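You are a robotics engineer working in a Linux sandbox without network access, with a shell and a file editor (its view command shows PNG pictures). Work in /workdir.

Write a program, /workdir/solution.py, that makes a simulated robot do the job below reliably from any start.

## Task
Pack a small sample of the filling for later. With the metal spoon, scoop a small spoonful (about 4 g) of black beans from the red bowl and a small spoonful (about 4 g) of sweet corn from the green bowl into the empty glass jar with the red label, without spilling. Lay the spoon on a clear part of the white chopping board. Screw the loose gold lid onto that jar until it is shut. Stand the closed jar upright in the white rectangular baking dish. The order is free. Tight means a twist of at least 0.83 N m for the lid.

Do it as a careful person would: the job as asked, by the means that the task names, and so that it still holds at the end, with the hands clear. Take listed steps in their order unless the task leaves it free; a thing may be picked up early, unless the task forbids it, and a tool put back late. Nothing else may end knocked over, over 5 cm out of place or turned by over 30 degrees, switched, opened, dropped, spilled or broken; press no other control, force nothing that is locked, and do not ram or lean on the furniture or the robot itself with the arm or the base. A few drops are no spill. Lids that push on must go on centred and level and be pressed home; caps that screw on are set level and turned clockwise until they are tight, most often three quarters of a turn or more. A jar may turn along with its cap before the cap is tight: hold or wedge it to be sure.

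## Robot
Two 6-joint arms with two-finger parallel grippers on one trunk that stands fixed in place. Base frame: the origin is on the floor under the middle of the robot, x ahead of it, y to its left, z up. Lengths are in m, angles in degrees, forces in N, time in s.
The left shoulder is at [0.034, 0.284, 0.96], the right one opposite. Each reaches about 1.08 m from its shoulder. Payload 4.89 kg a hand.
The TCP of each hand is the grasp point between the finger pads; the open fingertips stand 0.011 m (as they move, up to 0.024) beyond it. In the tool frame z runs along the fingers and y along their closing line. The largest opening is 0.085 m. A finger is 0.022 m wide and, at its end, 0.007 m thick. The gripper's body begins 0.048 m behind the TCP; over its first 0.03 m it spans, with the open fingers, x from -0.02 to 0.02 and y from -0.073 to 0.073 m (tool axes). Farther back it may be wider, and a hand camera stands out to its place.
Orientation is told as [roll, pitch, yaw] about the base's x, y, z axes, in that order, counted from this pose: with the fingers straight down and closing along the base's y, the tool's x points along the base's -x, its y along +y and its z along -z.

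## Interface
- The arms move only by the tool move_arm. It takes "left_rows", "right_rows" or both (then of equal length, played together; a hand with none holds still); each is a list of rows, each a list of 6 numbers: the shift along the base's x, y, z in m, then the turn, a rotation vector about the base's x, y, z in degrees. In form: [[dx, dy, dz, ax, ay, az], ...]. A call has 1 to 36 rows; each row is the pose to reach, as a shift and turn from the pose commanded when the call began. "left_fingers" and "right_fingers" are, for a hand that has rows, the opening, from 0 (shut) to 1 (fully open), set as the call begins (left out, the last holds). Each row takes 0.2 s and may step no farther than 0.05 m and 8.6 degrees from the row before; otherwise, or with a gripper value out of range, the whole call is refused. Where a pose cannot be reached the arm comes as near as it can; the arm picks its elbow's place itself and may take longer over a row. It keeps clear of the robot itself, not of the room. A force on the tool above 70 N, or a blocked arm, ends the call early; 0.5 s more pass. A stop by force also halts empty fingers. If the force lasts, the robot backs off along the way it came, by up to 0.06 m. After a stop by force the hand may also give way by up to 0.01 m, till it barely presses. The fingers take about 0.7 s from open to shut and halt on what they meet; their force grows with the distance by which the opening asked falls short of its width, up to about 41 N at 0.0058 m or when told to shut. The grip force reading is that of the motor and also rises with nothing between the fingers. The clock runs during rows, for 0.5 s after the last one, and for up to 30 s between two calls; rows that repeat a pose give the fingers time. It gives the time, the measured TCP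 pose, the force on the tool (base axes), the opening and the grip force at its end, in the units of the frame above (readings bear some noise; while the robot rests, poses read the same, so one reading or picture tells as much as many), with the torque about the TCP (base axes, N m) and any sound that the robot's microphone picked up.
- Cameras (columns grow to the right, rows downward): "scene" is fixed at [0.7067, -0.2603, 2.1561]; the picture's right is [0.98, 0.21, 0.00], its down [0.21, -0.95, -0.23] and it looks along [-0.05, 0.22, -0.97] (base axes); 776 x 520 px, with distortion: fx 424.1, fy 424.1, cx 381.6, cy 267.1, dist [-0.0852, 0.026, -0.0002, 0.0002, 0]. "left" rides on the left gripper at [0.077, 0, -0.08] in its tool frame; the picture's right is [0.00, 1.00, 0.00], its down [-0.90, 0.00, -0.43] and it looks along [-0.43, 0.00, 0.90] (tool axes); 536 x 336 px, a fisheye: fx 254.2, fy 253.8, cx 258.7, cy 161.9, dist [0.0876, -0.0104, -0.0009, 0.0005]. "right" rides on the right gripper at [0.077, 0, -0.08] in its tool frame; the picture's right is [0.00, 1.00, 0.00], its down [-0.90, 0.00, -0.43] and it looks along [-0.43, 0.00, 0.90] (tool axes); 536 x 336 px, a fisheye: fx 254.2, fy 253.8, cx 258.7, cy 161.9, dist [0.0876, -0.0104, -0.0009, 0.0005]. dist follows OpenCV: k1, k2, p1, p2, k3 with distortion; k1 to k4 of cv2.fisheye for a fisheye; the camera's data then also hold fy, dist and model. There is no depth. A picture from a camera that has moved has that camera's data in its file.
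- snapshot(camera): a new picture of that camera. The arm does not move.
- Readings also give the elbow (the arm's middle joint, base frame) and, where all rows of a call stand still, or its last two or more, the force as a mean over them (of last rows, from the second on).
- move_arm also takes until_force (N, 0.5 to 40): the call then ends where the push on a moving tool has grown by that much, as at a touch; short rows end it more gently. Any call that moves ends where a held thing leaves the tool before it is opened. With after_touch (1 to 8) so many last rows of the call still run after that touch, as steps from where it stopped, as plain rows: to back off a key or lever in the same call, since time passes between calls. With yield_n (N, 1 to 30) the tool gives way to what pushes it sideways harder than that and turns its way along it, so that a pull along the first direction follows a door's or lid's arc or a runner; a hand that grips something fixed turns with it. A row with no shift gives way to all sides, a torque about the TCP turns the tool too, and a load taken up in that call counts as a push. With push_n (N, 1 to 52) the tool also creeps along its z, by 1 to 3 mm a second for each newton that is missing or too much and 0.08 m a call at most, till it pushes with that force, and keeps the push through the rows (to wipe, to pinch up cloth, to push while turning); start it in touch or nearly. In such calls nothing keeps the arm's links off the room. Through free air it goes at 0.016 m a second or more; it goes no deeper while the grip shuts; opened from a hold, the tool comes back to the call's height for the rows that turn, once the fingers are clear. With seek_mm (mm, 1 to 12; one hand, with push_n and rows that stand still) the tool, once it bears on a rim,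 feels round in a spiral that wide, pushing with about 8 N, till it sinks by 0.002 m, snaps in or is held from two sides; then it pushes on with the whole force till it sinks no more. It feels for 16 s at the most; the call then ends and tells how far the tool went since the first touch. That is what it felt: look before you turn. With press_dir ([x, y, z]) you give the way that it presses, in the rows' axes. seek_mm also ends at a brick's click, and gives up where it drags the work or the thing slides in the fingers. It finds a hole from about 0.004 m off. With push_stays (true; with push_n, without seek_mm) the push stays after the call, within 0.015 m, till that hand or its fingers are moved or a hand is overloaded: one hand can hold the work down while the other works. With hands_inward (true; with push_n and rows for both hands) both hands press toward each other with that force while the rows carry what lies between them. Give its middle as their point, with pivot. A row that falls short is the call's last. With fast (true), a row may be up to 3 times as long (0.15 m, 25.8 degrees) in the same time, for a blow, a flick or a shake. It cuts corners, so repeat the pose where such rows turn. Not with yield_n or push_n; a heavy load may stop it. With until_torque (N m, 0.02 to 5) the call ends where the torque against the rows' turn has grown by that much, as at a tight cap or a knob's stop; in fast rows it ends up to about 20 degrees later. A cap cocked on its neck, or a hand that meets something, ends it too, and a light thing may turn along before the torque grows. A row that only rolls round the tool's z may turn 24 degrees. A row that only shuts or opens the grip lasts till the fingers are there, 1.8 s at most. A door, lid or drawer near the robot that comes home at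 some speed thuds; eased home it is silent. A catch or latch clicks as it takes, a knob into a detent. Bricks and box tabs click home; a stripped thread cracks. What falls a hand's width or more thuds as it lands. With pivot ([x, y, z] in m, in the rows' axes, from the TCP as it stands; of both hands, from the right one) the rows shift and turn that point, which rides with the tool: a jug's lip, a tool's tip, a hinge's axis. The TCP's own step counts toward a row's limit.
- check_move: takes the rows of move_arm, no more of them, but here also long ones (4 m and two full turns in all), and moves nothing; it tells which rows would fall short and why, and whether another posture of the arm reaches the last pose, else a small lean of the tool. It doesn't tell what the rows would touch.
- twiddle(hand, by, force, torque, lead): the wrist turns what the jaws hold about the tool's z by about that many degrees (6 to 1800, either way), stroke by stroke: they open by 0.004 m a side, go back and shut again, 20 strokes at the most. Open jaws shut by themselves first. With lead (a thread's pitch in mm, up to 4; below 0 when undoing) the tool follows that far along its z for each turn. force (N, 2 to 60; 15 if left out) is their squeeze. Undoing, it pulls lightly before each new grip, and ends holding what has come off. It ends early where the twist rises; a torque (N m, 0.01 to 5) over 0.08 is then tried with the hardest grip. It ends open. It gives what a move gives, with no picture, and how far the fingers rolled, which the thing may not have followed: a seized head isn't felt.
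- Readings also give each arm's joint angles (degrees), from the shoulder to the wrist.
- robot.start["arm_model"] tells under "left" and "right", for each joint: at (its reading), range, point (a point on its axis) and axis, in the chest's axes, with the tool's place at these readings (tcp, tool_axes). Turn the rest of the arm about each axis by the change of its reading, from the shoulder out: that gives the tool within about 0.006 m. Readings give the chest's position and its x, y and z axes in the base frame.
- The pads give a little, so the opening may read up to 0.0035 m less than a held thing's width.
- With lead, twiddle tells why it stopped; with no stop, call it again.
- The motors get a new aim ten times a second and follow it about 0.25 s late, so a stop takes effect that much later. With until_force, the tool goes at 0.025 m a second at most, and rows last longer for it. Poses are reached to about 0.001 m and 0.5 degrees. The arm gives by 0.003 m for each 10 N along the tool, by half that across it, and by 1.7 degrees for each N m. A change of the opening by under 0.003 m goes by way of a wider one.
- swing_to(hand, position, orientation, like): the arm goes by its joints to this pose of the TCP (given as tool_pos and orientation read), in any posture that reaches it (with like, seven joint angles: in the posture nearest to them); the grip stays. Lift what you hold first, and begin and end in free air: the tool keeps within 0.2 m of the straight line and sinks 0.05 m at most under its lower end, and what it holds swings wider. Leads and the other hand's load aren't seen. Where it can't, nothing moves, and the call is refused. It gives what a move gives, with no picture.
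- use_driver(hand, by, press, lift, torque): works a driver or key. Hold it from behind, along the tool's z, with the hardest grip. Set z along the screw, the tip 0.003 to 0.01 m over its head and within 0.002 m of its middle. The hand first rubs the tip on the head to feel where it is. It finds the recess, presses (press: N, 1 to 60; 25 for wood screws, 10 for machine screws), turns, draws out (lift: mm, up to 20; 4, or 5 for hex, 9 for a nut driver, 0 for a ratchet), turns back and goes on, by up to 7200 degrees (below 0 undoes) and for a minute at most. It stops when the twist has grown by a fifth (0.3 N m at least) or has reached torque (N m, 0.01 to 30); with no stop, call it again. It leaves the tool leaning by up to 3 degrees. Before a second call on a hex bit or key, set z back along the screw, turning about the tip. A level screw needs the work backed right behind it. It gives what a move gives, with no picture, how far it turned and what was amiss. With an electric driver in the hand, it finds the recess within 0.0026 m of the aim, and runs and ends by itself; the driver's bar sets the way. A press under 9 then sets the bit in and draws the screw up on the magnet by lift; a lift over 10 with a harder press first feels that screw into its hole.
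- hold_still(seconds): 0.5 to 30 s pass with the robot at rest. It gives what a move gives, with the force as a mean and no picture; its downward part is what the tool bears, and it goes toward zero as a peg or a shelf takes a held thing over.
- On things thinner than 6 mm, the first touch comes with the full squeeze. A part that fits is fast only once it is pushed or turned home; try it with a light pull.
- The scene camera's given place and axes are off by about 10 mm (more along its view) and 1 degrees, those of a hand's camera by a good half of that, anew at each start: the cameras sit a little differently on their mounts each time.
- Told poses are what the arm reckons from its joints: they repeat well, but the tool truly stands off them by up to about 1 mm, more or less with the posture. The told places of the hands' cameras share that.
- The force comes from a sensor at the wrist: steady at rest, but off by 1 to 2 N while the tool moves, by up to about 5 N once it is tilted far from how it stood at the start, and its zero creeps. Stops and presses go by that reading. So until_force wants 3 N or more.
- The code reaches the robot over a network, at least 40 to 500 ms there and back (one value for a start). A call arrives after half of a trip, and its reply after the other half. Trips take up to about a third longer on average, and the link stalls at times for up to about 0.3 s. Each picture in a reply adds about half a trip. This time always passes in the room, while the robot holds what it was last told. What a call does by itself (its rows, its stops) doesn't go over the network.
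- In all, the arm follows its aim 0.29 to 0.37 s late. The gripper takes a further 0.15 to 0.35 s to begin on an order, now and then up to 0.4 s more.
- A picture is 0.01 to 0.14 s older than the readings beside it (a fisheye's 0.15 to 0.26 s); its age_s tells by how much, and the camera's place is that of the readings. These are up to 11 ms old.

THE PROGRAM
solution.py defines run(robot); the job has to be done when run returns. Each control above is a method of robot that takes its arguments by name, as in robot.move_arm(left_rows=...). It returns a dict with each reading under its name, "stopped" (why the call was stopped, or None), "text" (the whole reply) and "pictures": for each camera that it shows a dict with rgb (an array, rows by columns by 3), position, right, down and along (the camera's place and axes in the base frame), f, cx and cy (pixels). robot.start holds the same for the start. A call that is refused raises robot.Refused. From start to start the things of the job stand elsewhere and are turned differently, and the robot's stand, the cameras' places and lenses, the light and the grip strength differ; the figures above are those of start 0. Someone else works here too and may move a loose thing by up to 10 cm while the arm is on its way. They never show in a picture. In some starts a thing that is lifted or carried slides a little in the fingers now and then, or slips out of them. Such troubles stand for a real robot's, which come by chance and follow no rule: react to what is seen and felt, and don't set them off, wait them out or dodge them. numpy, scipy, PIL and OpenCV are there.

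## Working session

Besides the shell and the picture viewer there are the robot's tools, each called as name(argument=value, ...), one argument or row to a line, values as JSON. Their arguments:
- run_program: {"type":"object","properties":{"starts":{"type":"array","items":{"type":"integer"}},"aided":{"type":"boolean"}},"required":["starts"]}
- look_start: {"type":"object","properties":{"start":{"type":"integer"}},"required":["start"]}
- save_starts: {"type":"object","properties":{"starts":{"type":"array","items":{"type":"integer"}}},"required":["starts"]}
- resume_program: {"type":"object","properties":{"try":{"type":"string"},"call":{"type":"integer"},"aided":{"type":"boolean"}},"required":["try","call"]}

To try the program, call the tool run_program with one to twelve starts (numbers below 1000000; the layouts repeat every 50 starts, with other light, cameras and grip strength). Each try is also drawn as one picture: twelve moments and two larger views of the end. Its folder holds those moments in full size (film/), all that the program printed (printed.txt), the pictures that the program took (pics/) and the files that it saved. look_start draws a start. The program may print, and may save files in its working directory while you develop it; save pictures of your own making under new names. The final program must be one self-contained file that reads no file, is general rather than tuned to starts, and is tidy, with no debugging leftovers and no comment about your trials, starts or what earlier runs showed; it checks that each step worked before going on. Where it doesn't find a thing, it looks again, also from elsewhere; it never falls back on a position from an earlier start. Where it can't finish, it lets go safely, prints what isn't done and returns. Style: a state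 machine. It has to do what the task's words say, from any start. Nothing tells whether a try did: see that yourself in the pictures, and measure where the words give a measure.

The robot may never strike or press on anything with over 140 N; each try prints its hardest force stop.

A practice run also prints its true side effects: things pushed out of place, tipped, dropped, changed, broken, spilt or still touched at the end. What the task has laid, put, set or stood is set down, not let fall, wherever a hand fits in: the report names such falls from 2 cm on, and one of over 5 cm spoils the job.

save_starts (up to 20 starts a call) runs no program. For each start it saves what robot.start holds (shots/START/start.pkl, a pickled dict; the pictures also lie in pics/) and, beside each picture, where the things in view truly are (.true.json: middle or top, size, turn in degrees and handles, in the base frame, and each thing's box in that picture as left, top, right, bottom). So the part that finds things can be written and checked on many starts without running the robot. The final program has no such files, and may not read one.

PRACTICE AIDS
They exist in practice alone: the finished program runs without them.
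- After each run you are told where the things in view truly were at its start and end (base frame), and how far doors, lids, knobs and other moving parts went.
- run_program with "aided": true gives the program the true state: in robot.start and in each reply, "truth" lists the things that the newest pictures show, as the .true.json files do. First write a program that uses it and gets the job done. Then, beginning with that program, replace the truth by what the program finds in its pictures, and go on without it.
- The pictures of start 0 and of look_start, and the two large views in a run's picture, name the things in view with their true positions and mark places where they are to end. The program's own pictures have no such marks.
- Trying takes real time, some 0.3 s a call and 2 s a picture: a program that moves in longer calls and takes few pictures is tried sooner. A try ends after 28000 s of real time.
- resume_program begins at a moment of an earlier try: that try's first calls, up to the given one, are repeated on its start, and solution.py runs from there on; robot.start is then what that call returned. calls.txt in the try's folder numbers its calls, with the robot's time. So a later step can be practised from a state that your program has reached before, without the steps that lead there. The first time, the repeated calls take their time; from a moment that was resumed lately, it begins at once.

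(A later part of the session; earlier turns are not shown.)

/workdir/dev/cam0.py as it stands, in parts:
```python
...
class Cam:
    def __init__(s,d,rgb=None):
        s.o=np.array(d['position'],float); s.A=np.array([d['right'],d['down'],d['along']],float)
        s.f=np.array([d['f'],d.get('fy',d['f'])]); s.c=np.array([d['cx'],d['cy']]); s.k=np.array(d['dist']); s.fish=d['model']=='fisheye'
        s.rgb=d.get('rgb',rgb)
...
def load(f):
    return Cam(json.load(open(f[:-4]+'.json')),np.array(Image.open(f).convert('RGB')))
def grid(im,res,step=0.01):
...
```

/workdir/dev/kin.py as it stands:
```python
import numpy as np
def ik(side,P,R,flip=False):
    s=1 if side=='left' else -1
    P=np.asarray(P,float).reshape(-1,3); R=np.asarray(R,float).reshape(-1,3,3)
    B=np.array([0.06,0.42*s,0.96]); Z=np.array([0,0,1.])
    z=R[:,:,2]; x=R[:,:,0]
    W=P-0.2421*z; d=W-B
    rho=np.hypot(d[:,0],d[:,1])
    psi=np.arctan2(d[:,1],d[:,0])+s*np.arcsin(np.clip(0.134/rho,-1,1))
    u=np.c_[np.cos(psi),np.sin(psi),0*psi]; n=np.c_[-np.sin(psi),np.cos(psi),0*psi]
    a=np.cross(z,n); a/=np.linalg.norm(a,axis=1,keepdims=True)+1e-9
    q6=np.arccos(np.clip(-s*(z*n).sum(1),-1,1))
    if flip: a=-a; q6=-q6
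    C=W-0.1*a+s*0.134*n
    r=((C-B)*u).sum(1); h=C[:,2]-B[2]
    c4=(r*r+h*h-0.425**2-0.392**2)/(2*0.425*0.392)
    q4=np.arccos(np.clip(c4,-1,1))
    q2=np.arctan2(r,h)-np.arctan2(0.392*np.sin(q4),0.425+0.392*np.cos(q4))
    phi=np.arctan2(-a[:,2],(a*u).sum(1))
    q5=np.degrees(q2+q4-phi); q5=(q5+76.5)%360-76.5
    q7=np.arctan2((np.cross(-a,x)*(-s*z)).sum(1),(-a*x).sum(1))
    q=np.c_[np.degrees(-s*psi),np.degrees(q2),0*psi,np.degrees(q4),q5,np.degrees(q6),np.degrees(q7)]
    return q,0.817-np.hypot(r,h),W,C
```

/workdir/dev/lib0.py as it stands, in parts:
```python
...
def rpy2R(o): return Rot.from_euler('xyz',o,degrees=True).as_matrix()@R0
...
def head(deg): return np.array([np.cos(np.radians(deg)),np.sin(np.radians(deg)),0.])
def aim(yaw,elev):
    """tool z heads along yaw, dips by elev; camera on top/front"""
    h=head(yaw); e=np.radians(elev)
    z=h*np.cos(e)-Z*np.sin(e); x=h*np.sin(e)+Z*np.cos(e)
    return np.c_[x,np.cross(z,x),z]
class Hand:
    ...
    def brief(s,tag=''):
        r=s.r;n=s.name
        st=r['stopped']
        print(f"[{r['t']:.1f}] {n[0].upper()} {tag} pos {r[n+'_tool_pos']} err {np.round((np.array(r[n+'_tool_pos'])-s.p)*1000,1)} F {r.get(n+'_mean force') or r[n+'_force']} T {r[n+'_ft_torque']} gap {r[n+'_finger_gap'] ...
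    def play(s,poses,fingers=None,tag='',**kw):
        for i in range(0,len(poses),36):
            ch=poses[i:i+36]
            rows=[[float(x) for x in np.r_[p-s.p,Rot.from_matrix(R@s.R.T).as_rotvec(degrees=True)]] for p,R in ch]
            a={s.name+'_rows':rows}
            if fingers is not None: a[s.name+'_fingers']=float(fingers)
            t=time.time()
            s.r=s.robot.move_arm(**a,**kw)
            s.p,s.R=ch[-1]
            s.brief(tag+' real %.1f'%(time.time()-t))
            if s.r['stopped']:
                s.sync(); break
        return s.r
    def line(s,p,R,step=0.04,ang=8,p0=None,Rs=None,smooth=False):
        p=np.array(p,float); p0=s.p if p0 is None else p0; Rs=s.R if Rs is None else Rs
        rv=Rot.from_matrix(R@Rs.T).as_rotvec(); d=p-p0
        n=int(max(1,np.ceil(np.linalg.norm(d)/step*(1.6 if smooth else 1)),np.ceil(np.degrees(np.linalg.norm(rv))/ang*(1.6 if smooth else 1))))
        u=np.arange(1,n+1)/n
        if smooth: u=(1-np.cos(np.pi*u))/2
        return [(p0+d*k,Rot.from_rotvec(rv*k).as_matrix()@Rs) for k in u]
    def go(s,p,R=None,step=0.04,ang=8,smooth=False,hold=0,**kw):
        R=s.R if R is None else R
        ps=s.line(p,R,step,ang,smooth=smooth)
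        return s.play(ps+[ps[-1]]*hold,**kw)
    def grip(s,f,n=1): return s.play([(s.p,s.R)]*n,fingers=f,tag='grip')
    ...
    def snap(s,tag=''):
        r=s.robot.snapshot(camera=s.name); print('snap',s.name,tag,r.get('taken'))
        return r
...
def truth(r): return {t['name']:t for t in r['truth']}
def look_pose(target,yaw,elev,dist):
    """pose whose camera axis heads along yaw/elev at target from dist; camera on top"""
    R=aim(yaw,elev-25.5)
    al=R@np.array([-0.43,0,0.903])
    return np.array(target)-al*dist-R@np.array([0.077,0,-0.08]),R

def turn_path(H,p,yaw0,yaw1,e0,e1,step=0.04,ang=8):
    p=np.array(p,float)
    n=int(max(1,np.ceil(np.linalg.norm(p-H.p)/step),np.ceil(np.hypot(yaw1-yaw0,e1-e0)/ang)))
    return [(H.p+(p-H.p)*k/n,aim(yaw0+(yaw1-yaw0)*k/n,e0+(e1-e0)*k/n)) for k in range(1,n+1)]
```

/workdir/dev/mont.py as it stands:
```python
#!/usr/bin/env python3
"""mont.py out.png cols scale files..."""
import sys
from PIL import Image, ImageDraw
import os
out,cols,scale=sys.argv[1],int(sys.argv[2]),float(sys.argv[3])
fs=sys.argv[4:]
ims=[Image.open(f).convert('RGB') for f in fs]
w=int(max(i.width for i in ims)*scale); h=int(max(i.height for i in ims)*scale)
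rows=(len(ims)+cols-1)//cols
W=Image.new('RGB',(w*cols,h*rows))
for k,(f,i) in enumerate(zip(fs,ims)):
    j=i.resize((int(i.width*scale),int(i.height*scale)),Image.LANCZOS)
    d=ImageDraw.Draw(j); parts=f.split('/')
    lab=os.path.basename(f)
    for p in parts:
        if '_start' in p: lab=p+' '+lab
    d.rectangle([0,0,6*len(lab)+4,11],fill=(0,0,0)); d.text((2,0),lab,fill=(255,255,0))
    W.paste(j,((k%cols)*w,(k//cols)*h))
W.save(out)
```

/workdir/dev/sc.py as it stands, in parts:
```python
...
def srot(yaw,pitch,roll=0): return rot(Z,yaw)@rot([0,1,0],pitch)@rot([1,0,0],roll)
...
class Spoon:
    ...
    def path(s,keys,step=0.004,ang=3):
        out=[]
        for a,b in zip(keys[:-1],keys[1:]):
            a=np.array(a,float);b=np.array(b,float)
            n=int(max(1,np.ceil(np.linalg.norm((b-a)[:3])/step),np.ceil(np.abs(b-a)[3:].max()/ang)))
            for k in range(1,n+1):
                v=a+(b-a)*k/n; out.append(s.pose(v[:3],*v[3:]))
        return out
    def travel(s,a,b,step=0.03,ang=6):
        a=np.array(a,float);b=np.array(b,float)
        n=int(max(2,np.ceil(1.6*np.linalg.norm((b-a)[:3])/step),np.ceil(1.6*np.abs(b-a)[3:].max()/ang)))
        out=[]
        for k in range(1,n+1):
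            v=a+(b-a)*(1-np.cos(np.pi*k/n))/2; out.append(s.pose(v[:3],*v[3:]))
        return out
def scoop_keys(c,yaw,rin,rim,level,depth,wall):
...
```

View /tmp/a.png

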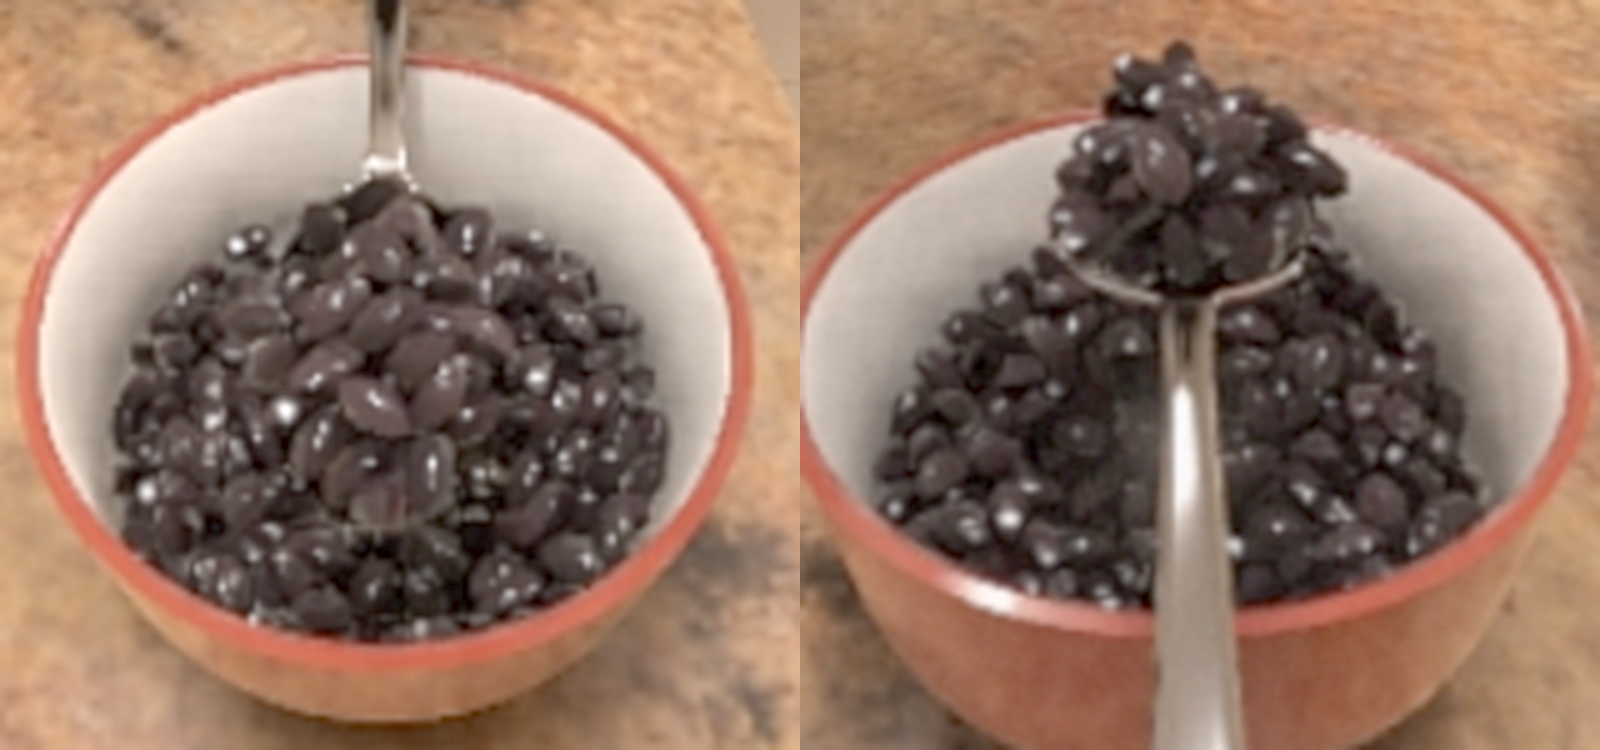

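```bash
cd /workdir; cat > dev/e4.py <<'EOF'
def run(robot):
    L=Hand(robot,'left'); Rr=Hand(robot,'right')
    S=Spoon(Rr,np.array([0.6,0.251+0.0945,1.1435+0.014]),srot(90,0))
    cur=[0.6,0.3455,1.1575,90,0]
    ly=180; le=90
    for c,yaw,rin,rim,level,wall in ((np.array([0.533,0.121]),80,0.0585,0.984,0.949,0.05),(np.array([0.582,-0.114]),75,0.052,0.982,0.947,0.044)):
        h=head(yaw)
        K=scoop_keys(c,yaw,rin,rim,level,0.012,wall)
        up=list(K[0]); up[2]=1.03
        if ly!=180: L.go(L.p+[0,0,0.08])
        Rr.play(S.travel(cur,up,0.045,8)+S.travel(up,K[0]))
        p,R=look_pose([*(c+h[:2]*0.005),0.99],yaw+180,65,0.17)
        L.play(turn_path(L,p,ly,yaw+180,le,65-25.5)); ly=yaw+180; le=65-25.5
        insp=[*(c+h[:2]*0.03),1.002,yaw,0]
        Rr.play(S.path(K+[insp],0.006,4)); L.snap('full')
        cur=insp
        for pit in (25,33,41,49,57,65,73):
            nx=[*(c+h[:2]*0.025),0.972,yaw,pit]
            Rr.play(S.path([cur,nx],0.008,4)); cur=nx; L.snap(str(pit))
        for depth in (0.004,0.007):
            K=scoop_keys(c,yaw,rin,rim,level,depth,wall)
            Rr.play(S.path([cur,K[0]],0.01,7)+S.path(K+[insp],0.007,5)); L.snap('depth %g'%depth); cur=insp
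            if depth==0.007 and rin<0.055: break
            nx=[*(c+h[:2]*0.015),0.968,yaw,73]
            Rr.play(S.path([cur,[*(c+h[:2]*0.02),0.975,yaw,25],nx],0.008,7)); cur=nx
        if rin>0.055:
            nx=list(cur); nx[2]=1.03; Rr.play(S.travel(cur,nx)); cur=nx
    Rr.snap()
EOF
cat dev/lib0.py dev/sc.py dev/e4.py > solution.py
```

```text
(no output)
```

resume_program(
  try="runs/005_start17",
  call=29,
)

```text
start 17: the program crashed; ended at 99 s after 27 calls; force stops 0; side effects: dessert spoon is still touched; picture: runs/007_start17/film.png
truly, at the start (base frame, m): spoon middle [0.555, 0.416, 0.919], turned -65.0 degrees; bean bowl middle [0.533, 0.121, 0.947], turned -75.0 degrees; sauce jar middle [0.613, -0.234, 0.989], turned 4.0 degrees; corn bowl middle [0.582, -0.114, 0.946], turned 96.0 degrees; chopping board top [0.86, -0.27, 0.919], turned -88.0 degrees; dish top [0.821, 0.186, 0.916], turned -19.0 degrees; lid middle [0.5, -0.3, 0.917], turned -90.0 degrees
truly, at the end (base frame, m): spoon middle [0.528, 0.096, 1.127], turned 80.0 degrees; bean bowl middle [0.533, 0.121, 0.947], turned -75.0 degrees; sauce jar middle [0.613, -0.234, 0.989], turned 4.0 degrees; corn bowl middle [0.582, -0.114, 0.946], turned 96.0 degrees; chopping board top [0.86, -0.27, 0.919], turned -88.0 degrees; dish top [0.821, 0.186, 0.916], turned -19.0 degrees; baking dish middle [0.821, 0.186, 0.94], turned -19.0 degrees
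 T [0.12, 0.0, 0.01] gap 0.0124 q [26, 10, 0, 89, 108, 79, 127]  
snap left 41 
[71.5] R  real 3.5 pos [0.5155, 0.0253, 1.1089] err [-0.8  0.4  0.3] F [0.3, -0.4, -0.6] T [0.04, 0.04, -0.01] gap 0.0124 q [30, 15, 0, 79, 98, 86, 131]  
snap left 49 
[72.7] R  real 3.3 pos [0.5195, 0.0445, 1.1247] err [-0.3 -0.3  0.4] F [0.2, 0.5, -0.8] T [-0.12, 0.04, -0.01] gap 0.0124 q [34, 22, 0, 66, 86, 92, 134]  
snap left 57 
[74.0] R  real 3.7 pos [0.5231, 0.0669, 1.1375] err [-0.5  0.3  0.4] F [-0.2, 0.8, -0.6] T [-0.17, -0.03, 0.0] gap 0.0124 q [37, 29, 0, 53, 74, 97, 138]  
snap left 65 
[75.3] R  real 3.2 pos [0.5278, 0.09, 1.1465] err [ 0.1 -0.  -0.1] F [-0.2, 0.8, 0.0] T [-0.15, -0.02, 0.01] gap 0.0124 q [40, 40, 0, 33, 59, 101, 142]  
snap left 73 
[83.0] R  real 27.6 pos [0.5069, -0.0299, 0.9993] err [0.4 0.3 0.2] F [-1.3, -2.7, -1.7] T [0.36, -0.13, -0.12] gap 0.0124 q [8, 10, 0, 126, 160, 39, 120]  
snap left depth 0.004 
[86.0] R  real 9.6 pos [0.5254, 0.0806, 1.143] err [-0.6  0.4  0.4] F [-0.1, 0.8, -0.1] T [-0.14, -0.01, 0.01] gap 0.0124 q [40, 38, 0, 38, 61, 102, 141]  
[93.2] R  real 25.3 pos [0.5065, -0.0298, 0.9996] err [-0.   0.4  0.5] F [-1.0, -2.9, -1.8] T [0.41, -0.12, -0.09] gap 0.0124 q [8, 10, 0, 126, 160, 39, 120]  
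snap left depth 0.007 
[96.2] R  real 9.9 pos [0.5251, 0.08, 1.1431] err [-0.9 -0.2  0.5] F [0.0, 1.5, -0.2] T [-0.23, 0.02, 0.01] gap 0.0124 q [40, 37, 0, 38, 62, 102, 141]  
[97.8] R  real 3.2 pos [0.5261, 0.0801, 1.2047] err [ 0.1 -0.1  0.1] F [-0.2, 0.7, -0.7] T [-0.15, 0.01, 0.01] gap 0.012 q [40, 44, 0, 16, 46, 101, 141]  
[99.1] L  real 2.5 pos [0.5437, 0.1852, 1.1128] err [-0.4  1.  -0.9] F [-1.1, -1.0, 1.2] T [0.23, -0.06, 0.06] gap 0.0852 q [-10, 3, 0, 99, 80, 43, 61]  
Traceback (most recent call last):
  File "solution.py", line 121, in run
    Rr.play(S.travel(cur,up,0.045,8)+S.travel(up,K[0]))
    ~~~~~~~^^^^^^^^^^^^^^^^^^^^^^^^^^^^^^^^^^^^^^^^^^^^
  File "solution.py", line 31, in play
    s.r=s.robot.move_arm(**a,**kw)
        ~~~~~~~~~~~~~~~~^^^^^^^^^^
Refused: row 5 steps farther than a row can; nothing moved
```

```bash
cd /workdir; d=$(ls -d runs/* | tail -1); cat > dev/crop.py <<'EOF'
import sys,os
from PIL import Image, ImageDraw
out,cols,scale,g=sys.argv[1],int(sys.argv[2]),float(sys.argv[3]),float(sys.argv[4]); box=[int(x) for x in sys.argv[5].split(',')]; fs=sys.argv[6:]
w=int((box[2]-box[0])*scale);h=int((box[3]-box[1])*scale)
W=Image.new('RGB',(w*cols,h*((len(fs)+cols-1)//cols)))
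for k,f in enumerate(fs):
    j=Image.open(f).convert('RGB').crop(box).resize((w,h),Image.LANCZOS).point(lambda v:255*(v/255)**g)
    ImageDraw.Draw(j).text((2,0),os.path.basename(f),fill=(255,255,0)); W.paste(j,((k%cols)*w,(k//cols)*h))
W.save(out)
EOF
python3 dev/crop.py /tmp/a.png 5 2.2 0.7 185,85,335,235 $(ls $d/pics/*left.png)
```

```text
(no output)
```

View /tmp/a.png

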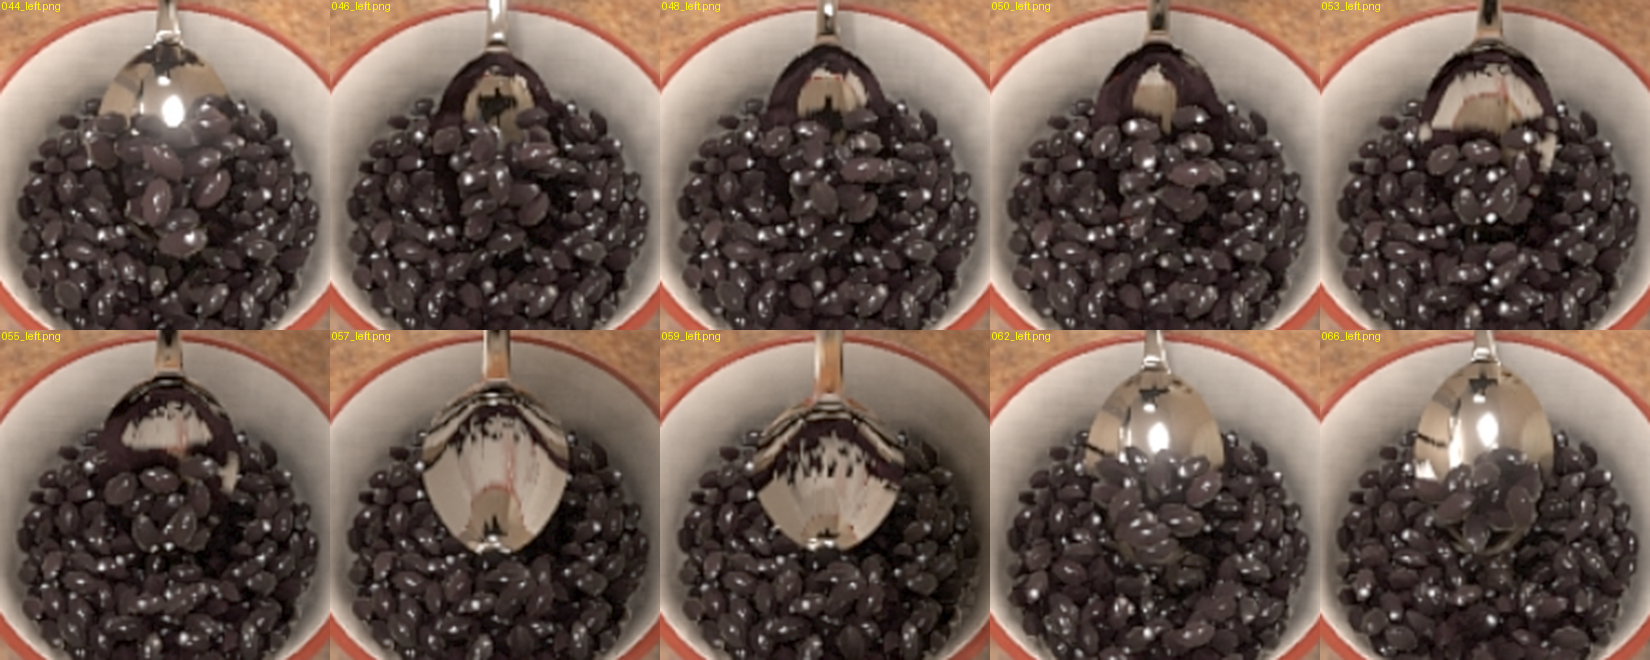

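```bash
cd /workdir; python3 - <<'EOF'
s=open('dev/lib0.py').read()
s=s.replace("""    def play(s,poses,fingers=None,tag='',**kw):
""","""    def play(s,poses,fingers=None,tag='',**kw):
        if not kw.get('fast'):
            out=[];p0,Rp=s.p,s.R
            for p,R in poses:
                out+=s.line(p,R,0.049,8.5,p0,Rp); p0,Rp=p,R
            poses=out
""")
s+='''
def both(L,Rr,pl,pr,**kw):
    n=max(len(pl),len(pr)); pl=pl+[pl[-1]]*(n+1-len(pl)); pr=pr+[pr[-1]]*(n+1-len(pr))
    a={H.name+'_rows':[[float(x) for x in np.r_[p-H.p,Rot.from_matrix(R@H.R.T).as_rotvec(degrees=True)]] for p,R in ps] for H,ps in ((L,pl),(Rr,pr))}
    r=L.robot.move_arm(**a,**kw)
    for H,ps in ((L,pl),(Rr,pr)):
        H.r=r; H.p,H.R=ps[-1]; H.brief()
    return r
def survey(L,Rr):
    yl=yr=180; el=er=90
    for (pl,y1,e1),(pr,y2,e2) in ((((0.56,0.40,1.24),180,90),((0.56,-0.18,1.24),180,90)),(((0.62,0.42,1.18),270,60),((0.62,-0.25,1.18),90,60)),(((0.80,0.33,1.22),285,55),((0.80,-0.33,1.22),75,55))):
        both(L,Rr,turn_path(L,pl,yl,y1,el,e1),turn_path(Rr,pr,yr,y2,er,e2))
        yl,el,yr,er=y1,e1,y2,e2
        L.snap(); Rr.snap()
    return yl,el,yr,er
'''
open('dev/lib0.py','w').write(s)
EOF
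cat > dev/e5.py <<'EOF'
def run(robot):
    T=truth(robot.start)
    L=Hand(robot,'left'); Rr=Hand(robot,'right')
    yl,el,yr,er=survey(L,Rr)
    Rv=rpy2R([0,-64.5,0]); al=Rv@np.array([-0.43,0,0.903]); co=Rv@np.array([0.077,0,-0.08])
    both(L,Rr,turn_path(L,[0.68,0.0,1.2],yl,270,el,90),turn_path(Rr,[0.45,-0.3,1.3],yr,180,er,90))
    L.grip(0.8)
    Rr.go(np.array([0.68,0.0,1.31])-al*0.3-co,Rv,hold=2); Rr.snap('side')
    L.play(turn_path(L,[0.68,0.0,1.2],270,180,90,90)+[(L.p,aim(180,90))]*2); Rr.snap('front')
    L.grip(0.2); Rr.snap('front')
    L.go([0.5,0.4,1.3])
    c=T['sauce jar']['centre']
    Rr.go(np.array([c[0],c[1],1.2])-al*0.22-co,Rv)
    Rv=rpy2R([0,-50,0]); al=Rv@np.array([-0.43,0,0.903]); co=Rv@np.array([0.077,0,-0.08])
    Rr.go(np.array([c[0],c[1],1.02])-al*0.22-co,Rv,hold=2); Rr.snap('jar')
EOF
cat dev/lib0.py dev/e5.py > solution.py; python3 - <<'EOF'
import sys; sys.path.insert(0,'/workdir/dev')
exec(open('/workdir/solution.py').read())
from kin import ik
np.set_printoptions(suppress=True,precision=3,linewidth=200)
Rv=rpy2R([0,-50,0]); al=Rv@np.array([-0.43,0,0.903]); co=Rv@np.array([0.077,0,-0.08])
p=np.array([0.614,-0.008,1.02])-al*0.22-co; print(p,ik('right',p,Rv))
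Rv=rpy2R([0,-64.5,0]); al=Rv@np.array([-0.43,0,0.903]); co=Rv@np.array([0.077,0,-0.08])
p=np.array([0.68,0.0,1.31])-al*0.3-co; print(p,ik('right',p,Rv))
print(ik('left',[0.68,0,1.2],aim(180,90)),ik('left',[0.8,0.33,1.22],aim(285,55)))
EOF
```

```text
[ 0.512 -0.008  1.083] (array([[ 41.269,   8.844,   0.   , 113.247, 163.944, 120.35 ,  29.427]]), array([0.367]), array([[ 0.326, -0.008,  1.238]]), array([[ 0.359, -0.158,  1.172]]))
[0.485 0.    1.345] (array([[ 47.153,  -0.064,   0.   ,  92.607, 147.497, 131.434,  24.898]]), array([0.252]), array([[0.267, 0.   , 1.449]]), array([[ 0.326, -0.133,  1.368]]))
(array([[23.807, 41.207, -0.   , 24.325, 65.532, 90.   , 23.807]]), array([0.018]), array([[ 0.68 , -0.   ,  1.442]]), array([[0.643, 0.163, 1.442]])) (array([[-14.537,  29.73 ,   0.   ,  47.193,  77.248,  55.001,  90.566]]), array([0.068]), array([[0.764, 0.464, 1.418]]), array([[0.634, 0.569, 1.418]]))
```

run_program(
  starts=[13],
  aided=true,
)

```text
start 13: the program ran to its end; ended at 33 s after 21 calls; force stops 0; side effects: none; picture: runs/008_start13/film.png
truly, at the start (base frame, m): spoon middle [0.638, 0.454, 0.919], turned 85.0 degrees; bean bowl middle [0.683, 0.143, 0.947], turned -111.0 degrees; sauce jar middle [0.614, -0.008, 0.989], turned 179.0 degrees; corn bowl middle [0.678, -0.24, 0.946], turned -2.0 degrees; chopping board top [0.96, -0.32, 0.919], turned -88.0 degrees; dish top [0.89, 0.174, 0.916], turned -87.0 degrees
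truly, at the end (base frame, m): spoon middle [0.638, 0.454, 0.919], turned 85.0 degrees; bean bowl middle [0.683, 0.143, 0.947], turned -111.0 degrees; sauce jar middle [0.614, -0.008, 0.989], turned 179.0 degrees; corn bowl middle [0.678, -0.24, 0.946], turned -2.0 degrees; chopping board top [0.96, -0.32, 0.919], turned -88.0 degrees; dish top [0.89, 0.174, 0.916], turned -87.0 degrees; lid middle [0.6, -0.35, 0.917], turned -90.0 degrees; baking dish middle [0.89, 0.174, 0.94], turned -87.0 degrees
truly, parts that move: top drawer unit drawer slides from 0 (shut) to 475 (open) mm: 0 at the start, 0 to 0 on the way, 0 at the end
[2.8] L  pos [0.5603, 0.4006, 1.2398] err [ 0.3  0.6 -0.2] F [-0.1, -0.2, -0.6] T [0.03, -0.01, -0.02] gap 0.0853 q [-13, 0, 0, 75, 76, 90, -13]  
[2.8] R  pos [0.56, -0.1802, 1.2397] err [ 0.  -0.2 -0.3] F [0.1, 0.0, -0.2] T [-0.01, 0.01, 0.0] gap 0.0853 q [12, 8, 0, 67, 75, 90, 12]  
snap left  
snap right  
[7.0] L  pos [0.6202, 0.4206, 1.1796] err [ 0.2  0.6 -0.4] F [2.5, -1.1, -0.1] T [0.11, 0.25, -0.1] gap 0.0853 q [-26, 9, 0, 76, 71, 63, 61]  
[7.0] R  pos [0.6199, -0.2503, 1.1797] err [-0.1 -0.3 -0.3] F [-0.2, 0.6, 0.1] T [-0.05, -0.01, 0.03] gap 0.0853 q [-9, 7, 0, 80, 82, 60, 80]  
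snap left  
snap right  
[10.1] L  pos [0.8004, 0.3302, 1.2203] err [0.4 0.2 0.3] F [2.1, -0.1, -1.0] T [-0.09, 0.17, -0.09] gap 0.0853 q [-14, 30, 0, 47, 77, 55, 91]  
[10.1] R  pos [0.8, -0.3305, 1.2196] err [ 0.  -0.5 -0.4] F [-0.4, 0.2, -0.2] T [0.02, -0.06, 0.0] gap 0.0853 q [-15, 30, 0, 47, 77, 55, 91]  
snap left  
snap right  
[14.7] L  pos [0.6799, 0.0005, 1.1998] err [-0.1  0.5 -0.2] F [0.3, 0.2, 0.3] T [-0.01, 0.04, 0.0] gap 0.0853 q [24, 41, 0, 24, 66, 90, 114]  
[14.7] R  pos [0.4496, -0.3, 1.3001] err [-0.4  0.   0.1] F [-0.2, -0.2, 0.2] T [0.03, -0.04, 0.0] gap 0.0853 q [-2, -10, 0, 75, 65, 90, -2]  
[16.2] L grip real 1.8 pos [0.6798, 0.0005, 1.1999] err [-0.2  0.5 -0.1] F [-0.11, 0.16, 0.11] T [0.03, -0.04, -0.01] gap 0.0683 q [24, 41, 0, 24, 66, 90, 114]  
[19.3] R  real 2.4 pos [0.4852, 0.0001, 1.3456] err [-0.1  0.1  0.3] F [-1.62, -2.6, 0.49] T [0.14, -0.18, 0.39] gap 0.0853 q [47, 0, 0, 92, 147, 131, 25]  
snap right side 
[23.3] L  real 2.9 pos [0.6804, 0.0003, 1.2002] err [0.4 0.3 0.2] F [-0.05, -0.21, -0.1] T [0.04, 0.0, 0.01] gap 0.0683 q [24, 41, 0, 24, 66, 90, 24]  
snap right front 
[25.6] L grip real 1.5 pos [0.6804, 0.0003, 1.2002] err [0.4 0.3 0.2] F [0.0, -0.12, -0.15] T [0.01, 0.0, 0.01] gap 0.0173 q [24, 41, 0, 24, 66, 90, 24]  
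snap right front 
[29.2] L  real 2.8 pos [0.4999, 0.4001, 1.3003] err [-0.1  0.1  0.3] F [0.3, 0.2, -0.1] T [-0.02, 0.03, 0.0] gap 0.0173 q [-15, -5, 0, 71, 66, 90, -15]  
[30.7] R  real 2.0 pos [0.4985, -0.0079, 1.2356] err [-0.8  0.1  0.4] F [-1.4, -2.7, -0.8] T [0.14, -0.19, 0.39] gap 0.0853 q [45, 3, 0, 106, 165, 130, 23]  
[32.8] R  real 1.6 pos [0.5119, -0.0081, 1.0829] err [ 0.1 -0.1  0.1] F [-1.41, -1.98, -1.09] T [0.18, -0.19, 0.3] gap 0.0853 q [41, 9, 0, 113, 164, 120, 29]  
snap right jar
```

```bash
cd /workdir; d=$(ls -d runs/* | tail -1); dev/mont.py /tmp/a.png 3 1 $(ls $d/pics/*.png | tail -n +4); ls $d/pics/*.png | tail -4
```

```text
runs/008_start13/pics/015_right.png
runs/008_start13/pics/018_right.png
runs/008_start13/pics/020_right.png
runs/008_start13/pics/025_right.png
```

View /tmp/a.png

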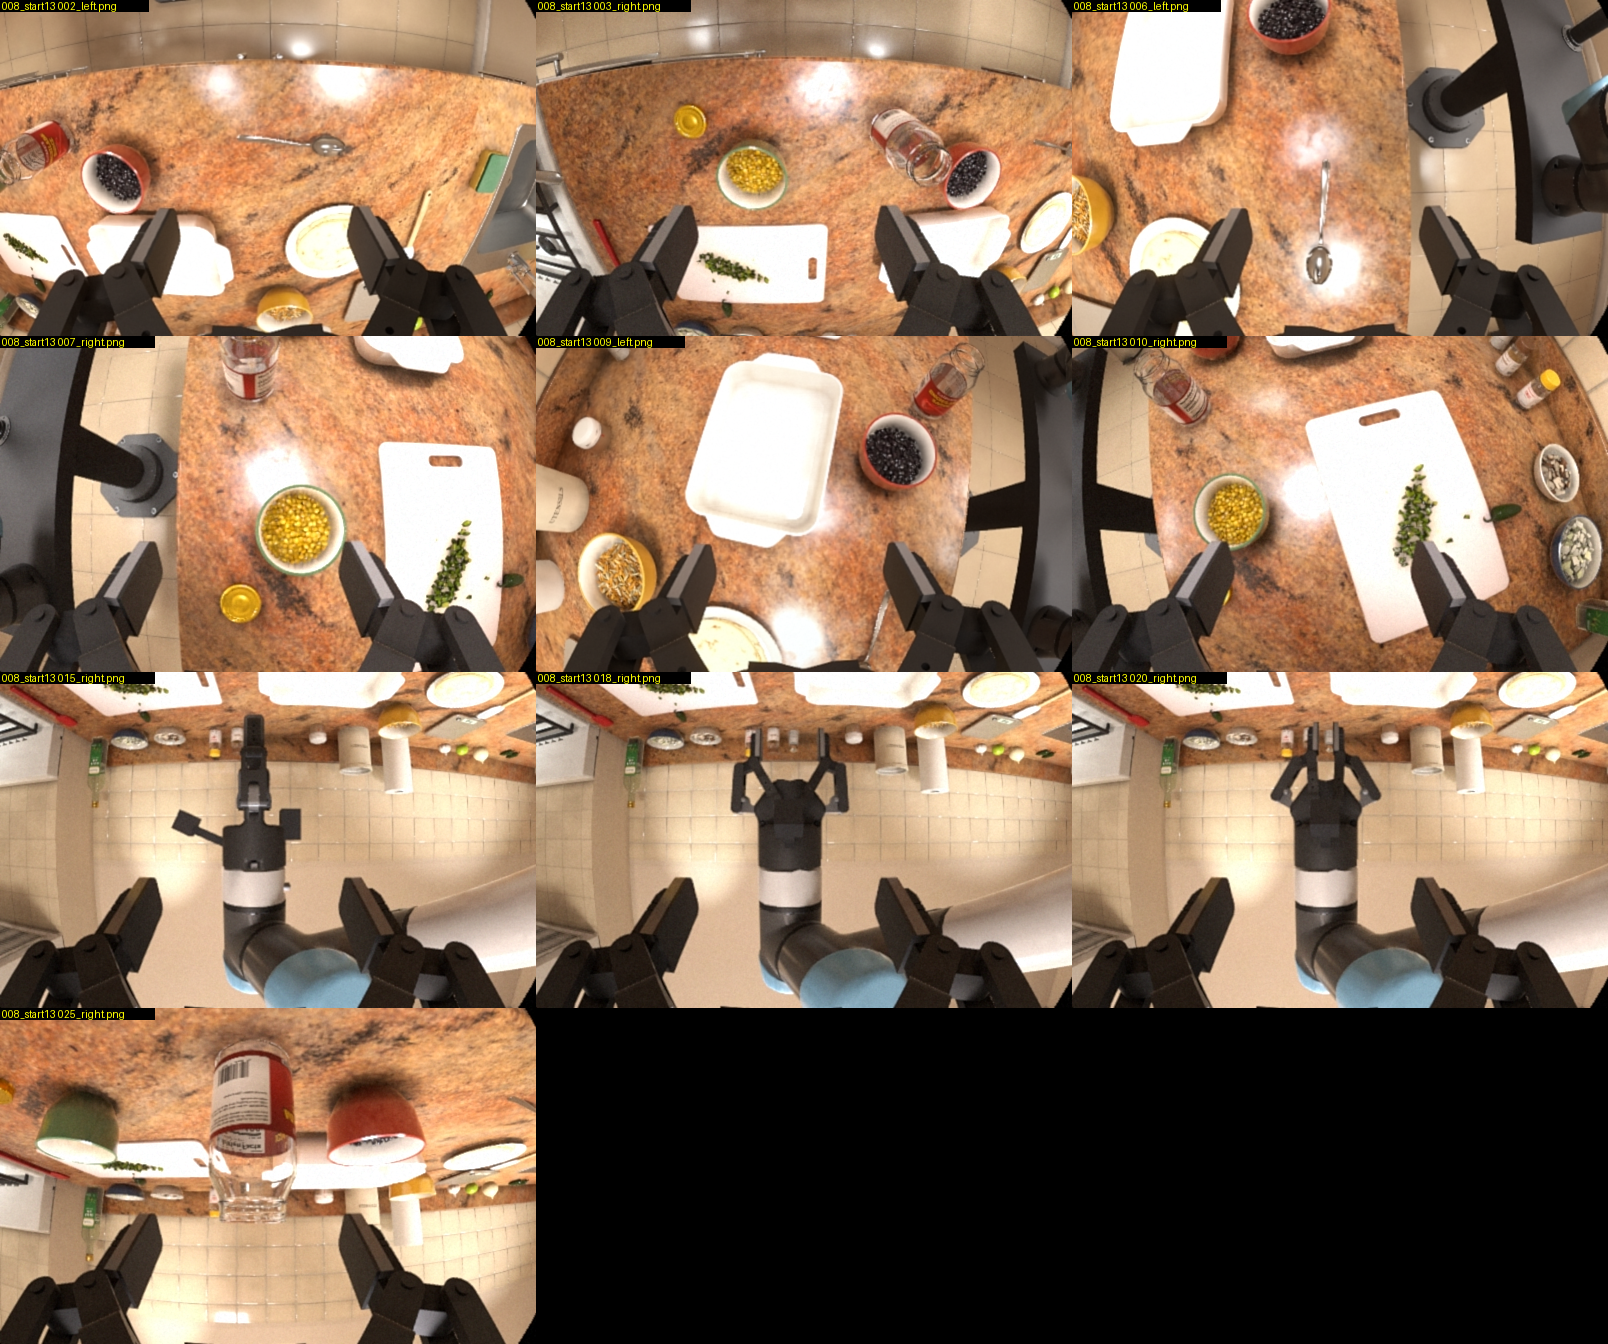

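```bash
mkdir -p /workdir/dev/parts; cd /workdir; cat > dev/parts/10_head.py <<'EOF'
"""Spoon beans and corn into a jar, lay the spoon on the board, shut the jar, stand it in the dish.

The job is a state machine (class Job).  Both hand cameras calibrate themselves on the
pattern of the counter; every thing is found in their pictures and looked at again just
before it is used.  The left hand picks the spoon up and passes it to the right hand,
which scoops, pours and lays it down.  The left hand holds the jar while the right hand
screws the lid on.  Lengths are in m, angles in degrees, forces in N.
"""
import itertools

import cv2
import numpy as np
from scipy import ndimage
from scipy.optimize import least_squares, minimize
from scipy.spatial.transform import Rotation

UP = np.array([0.0, 0.0, 1.0])
FINGERS_DOWN = np.diag([-1.0, 1.0, -1.0])


class Trouble(Exception):
    """A step cannot be done as things stand."""


# ---------------------------------------------------------------- geometry

def turn(axis, degrees):
    return Rotation.from_rotvec(np.radians(degrees) * np.asarray(axis, float)).as_matrix()


def heading(yaw):
    return np.array([np.cos(np.radians(yaw)), np.sin(np.radians(yaw)), 0.0])


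def bearing(vector):
    return float(np.degrees(np.arctan2(vector[1], vector[0])))


def wrap(degrees):
    return (degrees + 180.0) % 360.0 - 180.0


def attitude(yaw, pitch=0.0, roll=0.0):
    """Axes whose x heads along yaw and dips by pitch, rolled about that x."""
    return Rotation.from_euler("ZYX", [yaw, pitch, roll], degrees=True).as_matrix()


def aim(yaw, dip, roll=0.0):
    """Tool axes: the fingers head along yaw and dip; with no roll the camera is on top."""
    return attitude(yaw, dip, roll) @ np.array([[0.0, 0.0, 1.0], [0.0, -1.0, 0.0], [1.0, 0.0, 0.0]])


def at_height(xy, z):
    return np.array([xy[0], xy[1], z], float)


def apart(a, b):
    """Distance between two places as seen from above."""
    return float(np.hypot(a[0] - b[0], a[1] - b[1]))


def angle_between(axes_a, axes_b):
    return float(np.degrees(Rotation.from_matrix(axes_b @ axes_a.T).magnitude()))


EOF
cat > dev/parts/20_camera.py <<'EOF'
# ---------------------------------------------------------------- cameras

class Chart:
    """A raster over a level rectangle: rows run along the base's x, columns along its y."""

    def __init__(self, low, high, step):
        self.low, self.step = np.array(low[:2], float), step
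        self.shape = tuple(np.round((np.array(high[:2]) - self.low) / step).astype(int) + 1)

    @classmethod
    def around(cls, centre, reach, step):
        return cls(np.array(centre[:2]) - reach, np.array(centre[:2]) + reach, step)

    def place(self, cell):
        return self.low + self.step * np.asarray(cell, float)

    def cell(self, xy):
        return (np.asarray(xy, float)[..., :2] - self.low) / self.step

    def points(self, z):
        xy = self.place(np.moveaxis(np.indices(self.shape), 0, -1))
        return np.dstack([xy, np.full(self.shape, z)])


class View:
    """A fisheye picture of a hand camera, with the place that it was taken from."""

    def __init__(self, picture, hand, gap, mount_error=np.zeros(6)):
        self.hand, self.rgb = hand, np.ascontiguousarray(picture["rgb"], np.uint8)
        self.focal = np.array([picture["f"], picture.get("fy", picture["f"])])
        self.centre = np.array([picture["cx"], picture["cy"]])
        self.lens = np.asarray(picture["dist"], float)[:4]
        self.told_origin = np.array(picture["position"], float)
        self.told_axes = np.array([picture["right"], picture["down"], picture["along"]], float)
        self.mount_with(mount_error)
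        self.clear = self._clear_of_fingers(gap)

    def mount_with(self, error):
        """Correct the told place by a shift and a rotation vector in the camera's axes."""
        self.origin = self.told_origin + error[:3] @ self.told_axes
        self.axes = Rotation.from_rotvec(error[3:]).as_matrix() @ self.told_axes

    def _clear_of_fingers(self, gap):
        """Mask of the pixels that show the room: not the own fingers, not the lens's dark corners."""
        rows, columns = np.indices(self.rgb.shape[:2])
        across = np.abs(columns - self.centre[0])
        below = rows - self.centre[1]
        zone = (below > 12) & (across > 1050 * gap - 30) & (across < 1100 * gap + 50 + 1.7 * below)
        zone |= below > 150
        blurred = cv2.blur(self.rgb, (3, 3)).astype(int)
        dull = (blurred.max(2) < 125) & (np.ptp(blurred, axis=2) < 12 + 0.2 * blurred.max(2))
        pieces, _ = ndimage.label(zone & dull)
        fingers = np.isin(pieces, np.setdiff1d(pieces[-3], [0]))
        fingers = cv2.morphologyEx(fingers.astype(np.uint8), cv2.MORPH_CLOSE, np.ones((15, 15)))
        fingers = cv2.dilate(fingers, np.ones((9, 9))) > 0
        return ~fingers & (np.hypot(across, below) < 285)

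    def _stretch(self, angle):
        return 1 + np.polyval(np.r_[self.lens[::-1], 0.0], angle * angle)

    def pixels(self, points):
        local = (np.asarray(points, float) - self.origin) @ self.axes.T
        off_axis = np.hypot(local[..., 0], local[..., 1]) + 1e-12
        angle = np.minimum(np.arctan2(off_axis, local[..., 2]), 1.5)
        scale = angle * self._stretch(angle) / off_axis
        return local[..., :2] * scale[..., None] * self.focal + self.centre

    def local_rays(self, pixels):
        flat = (np.asarray(pixels, float) - self.centre) / self.focal
        radius = np.linalg.norm(flat, axis=-1, keepdims=True) + 1e-12
        angle = radius
        for _ in range(10):
            angle = radius / self._stretch(angle)
        return np.concatenate([flat / radius * np.sin(angle), np.cos(angle)], -1)

    def on_level(self, local_rays, z):
        """Where these rays meet the level z."""
        rays = local_rays @ self.axes
        return self.origin + rays * ((z - self.origin[2]) / rays[..., 2])[..., None]

    def sample(self, points, image=None):
        """The picture's values at these points (a 2-d array of them), and which are in sight."""
        where = self.pixels(points).astype(np.float32)
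        image = self.rgb if image is None else image
        values = cv2.remap(image, where, None, cv2.INTER_LINEAR, borderMode=cv2.BORDER_REPLICATE)
        seen = cv2.remap(self.clear.astype(np.uint8), where, None, cv2.INTER_NEAREST) > 0
        return values.astype(np.float32), seen

    def sees(self, point):
        return bool(self.sample(np.reshape(point, (1, 1, 3)))[1].all())


def smooth(image, sigma):
    return cv2.GaussianBlur(np.asarray(image, np.float32), (0, 0), sigma)


def fine_pattern(view, points):
    """The counter's grain as this view shows it at the charted points, and where it is sharp."""
    rgb, seen = view.sample(points)
    grey = np.log(rgb.sum(2) + 30)
    offset = points - view.origin
    seen &= np.linalg.norm(offset, axis=2) < -1.6 * offset[..., 2]
    grain = smooth(grey, 0.8) - smooth(grey, 4)
    return np.tanh(grain / 0.08) * seen, seen


def peak_offset(score, peak):
    """Sub-cell place of a peak that does not lie on the border."""
    i, j = peak
    lines = (score[i - 1:i + 2, j], score[i, j - 1:j + 2])
    return np.array([0.5 * (a - c) / min(a - 2 * b + c, -1e-9) for a, b, c in lines])


def match_patterns(chart, first, second, reach, half=14):
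    """Pairs of places where two charted patterns show the same bit of counter."""
    (image_a, seen_a), (image_b, seen_b) = first, second
    usable = cv2.erode((seen_a & seen_b).astype(np.uint8), np.ones((2 * half + 5,) * 2))
    edge = half + reach
    pairs = []
    for i, j in itertools.product(*(range(edge, size - edge, 20) for size in chart.shape)):
        patch = image_a[i - half:i + half + 1, j - half:j + half + 1]
        if not usable[i, j] or patch.std() < 0.1:
            continue
        area = image_b[i - edge:i + edge + 1, j - edge:j + edge + 1]
        score = cv2.matchTemplate(area, patch, cv2.TM_CCOEFF_NORMED)
        peak = np.unravel_index(score.argmax(), score.shape)
        if score[peak] > 0.55 and 0 < min(peak) and max(peak) < 2 * reach:
            shift = np.array(peak) + peak_offset(score, peak) - reach
            pairs.append([chart.place([i, j]), chart.place(shift + [i, j])])
    return np.array(pairs)


def calibrate(views, counter_guess):
    """Fit the mount errors of the cameras and the counter's height, so that the views agree.

    Returns the errors by hand, the height and, by hand, how many matches bear the fit out.
    """
    hands = sorted({view.hand for view in views})
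    chart = Chart((0.34, -0.72), (1.2, 0.84), 0.0015)
    spread = np.r_[np.tile([0.005] * 3 + [0.012] * 3, len(hands)), 0.03]
    fit = np.zeros(len(spread))

    def adopt(values):
        for view in views:
            start = 6 * hands.index(view.hand)
            view.mount_with((values * spread)[start:start + 6])
        return counter_guess + values[-1] * spread[-1]

    def misfits(values):
        z = adopt(values)
        return [(a.on_level(rays_a, z) - b.on_level(rays_b, z))[:, :2] for a, b, rays_a, rays_b in links]

    def residuals(values):
        return np.r_[np.concatenate(misfits(values)).ravel() / 0.0005, 0.5 * values]

    for reach, scales in ((22, (8.0, 2.0)), (4, (1.0,))):
        z = adopt(fit)
        points = chart.points(z)
        patterns = [fine_pattern(view, points) for view in views]
        links = []
        for (a, pattern_a), (b, pattern_b) in itertools.combinations(zip(views, patterns), 2):
            pairs = match_patterns(chart, pattern_a, pattern_b, reach)
            if len(pairs) >= 5:
                places = np.dstack([pairs, np.full(pairs.shape[:2], z)])
                links.append((a, b, a.local_rays(a.pixels(places[:, 0])), b.local_rays(b.pixels(places[:, 1]))))
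        if not links:
            raise Trouble("the cameras find no pattern on the counter")
        for scale in scales:
            fit = least_squares(residuals, fit, loss="cauchy", f_scale=scale, max_nfev=25).x
    support = dict.fromkeys(hands, 0)
    for (a, b, _, _), misfit in zip(links, misfits(fit)):
        if a.hand == b.hand:
            support[a.hand] += int((np.linalg.norm(misfit, axis=1) < 0.001).sum())
    errors = {hand: (fit * spread)[6 * k:6 * k + 6] for k, hand in enumerate(hands)}
    return errors, adopt(fit), support


EOF
cat > dev/off.py <<'EOF'
"""offline helpers"""
import glob, json, os, sys, time, pickle
from PIL import Image
for _f in sorted(glob.glob('/workdir/dev/parts/*.py')): exec(compile(open(_f).read(),_f,'exec'))
np.set_printoptions(suppress=True,precision=4,linewidth=200)
def loadv(f,gap=0.085,err=np.zeros(6)):
    d=json.load(open(f[:-4]+'.json')); d['rgb']=np.array(Image.open(f).convert('RGB'))
    v=View(d,'left' if 'left' in os.path.basename(f) else 'right',gap,err); v.file=f; return v
def plane(v,o,ex,ey,w,h,res):
    a,b=np.meshgrid((np.arange(w)-w/2)*res,(np.arange(h)-h/2)*res)
    return v.sample(np.array(o)+a[...,None]*np.array(ex)+b[...,None]*np.array(ey))[0].astype(np.uint8)
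from cam0 import grid
def save(im,f='/tmp/a.png'): Image.fromarray(np.clip(im,0,255).astype(np.uint8)).save(f)
def tile(ims,cols):
    h=max(i.shape[0] for i in ims);w=max(i.shape[1] for i in ims)
    out=np.zeros((h*((len(ims)+cols-1)//cols),w*cols,3),np.uint8)
    for k,i in enumerate(ims):
        if i.ndim==2: i=np.dstack([i]*3)
        out[(k//cols)*h:(k//cols)*h+i.shape[0],(k%cols)*w:(k%cols)*w+i.shape[1]]=np.clip(i,0,255)
    return out
EOF
cat > /tmp/t.py <<'EOF'
import sys; sys.path.insert(0,'dev')
from off import *
P='runs/008_start13/pics/'
fs=[f for f in sorted(glob.glob(P+'*.png')) if 'scene' not in f]
vs=[loadv(f) for f in fs[:8]]
t=time.time(); e,z,s=calibrate(vs,0.91); print(e,z,s,time.time()-t)
t=time.time(); e2,z,s=calibrate([loadv(f) for f in fs[2:8]],0.91); print(e2,z,s,time.time()-t)
v=loadv(P+'015_right.png',err=e['right']); a=grid(plane(v,[0.68,0,1.3],[0,-1,0],[0,0,-1],520,700,0.0004),0.0004)
v=loadv(P+'018_right.png',err=e['right']); b=grid(plane(v,[0.68,0,1.3],[0,-1,0],[0,0,-1],520,700,0.0004),0.0004)
v=loadv(P+'020_right.png',err=e['right']); c=grid(plane(v,[0.68,0,1.3],[0,-1,0],[0,0,-1],520,700,0.0004),0.0004)
v=loadv(P+'025_right.png',err=e['right']); d=grid(plane(v,[0.614,-0.008,1.01],[0,-1,0],[0,0,-1],520,700,0.0003),0.0003)
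ims=[a,b,c,d]
for cc in ([0.683,0.143],[0.678,-0.24]):
    n=np.r_[cc,0]-v.origin; n[2]=0; n/=np.linalg.norm(n)
    ims.append(grid(plane(v,[*cc,0.96],np.cross(n,UP),[0,0,-1],520,500,0.0003),0.0003))
save(tile(ims,3))
EOF
python3 /tmp/t.py
```

```text
{'left': array([-0.0007,  0.0016, -0.0075, -0.003 ,  0.0056, -0.0118]), 'right': array([ 0.0029,  0.0032, -0.0006, -0.0007, -0.0103, -0.0023])} 0.910817172101328 {'left': 409, 'right': 506} 2.8160486221313477
{'left': array([-0.001 ,  0.0014, -0.0049, -0.0031,  0.0062, -0.0124]), 'right': array([ 0.0039,  0.0031,  0.0016, -0.0012, -0.0093, -0.0025])} 0.9091189127196881 {'left': 241, 'right': 273} 1.8401529788970947
```

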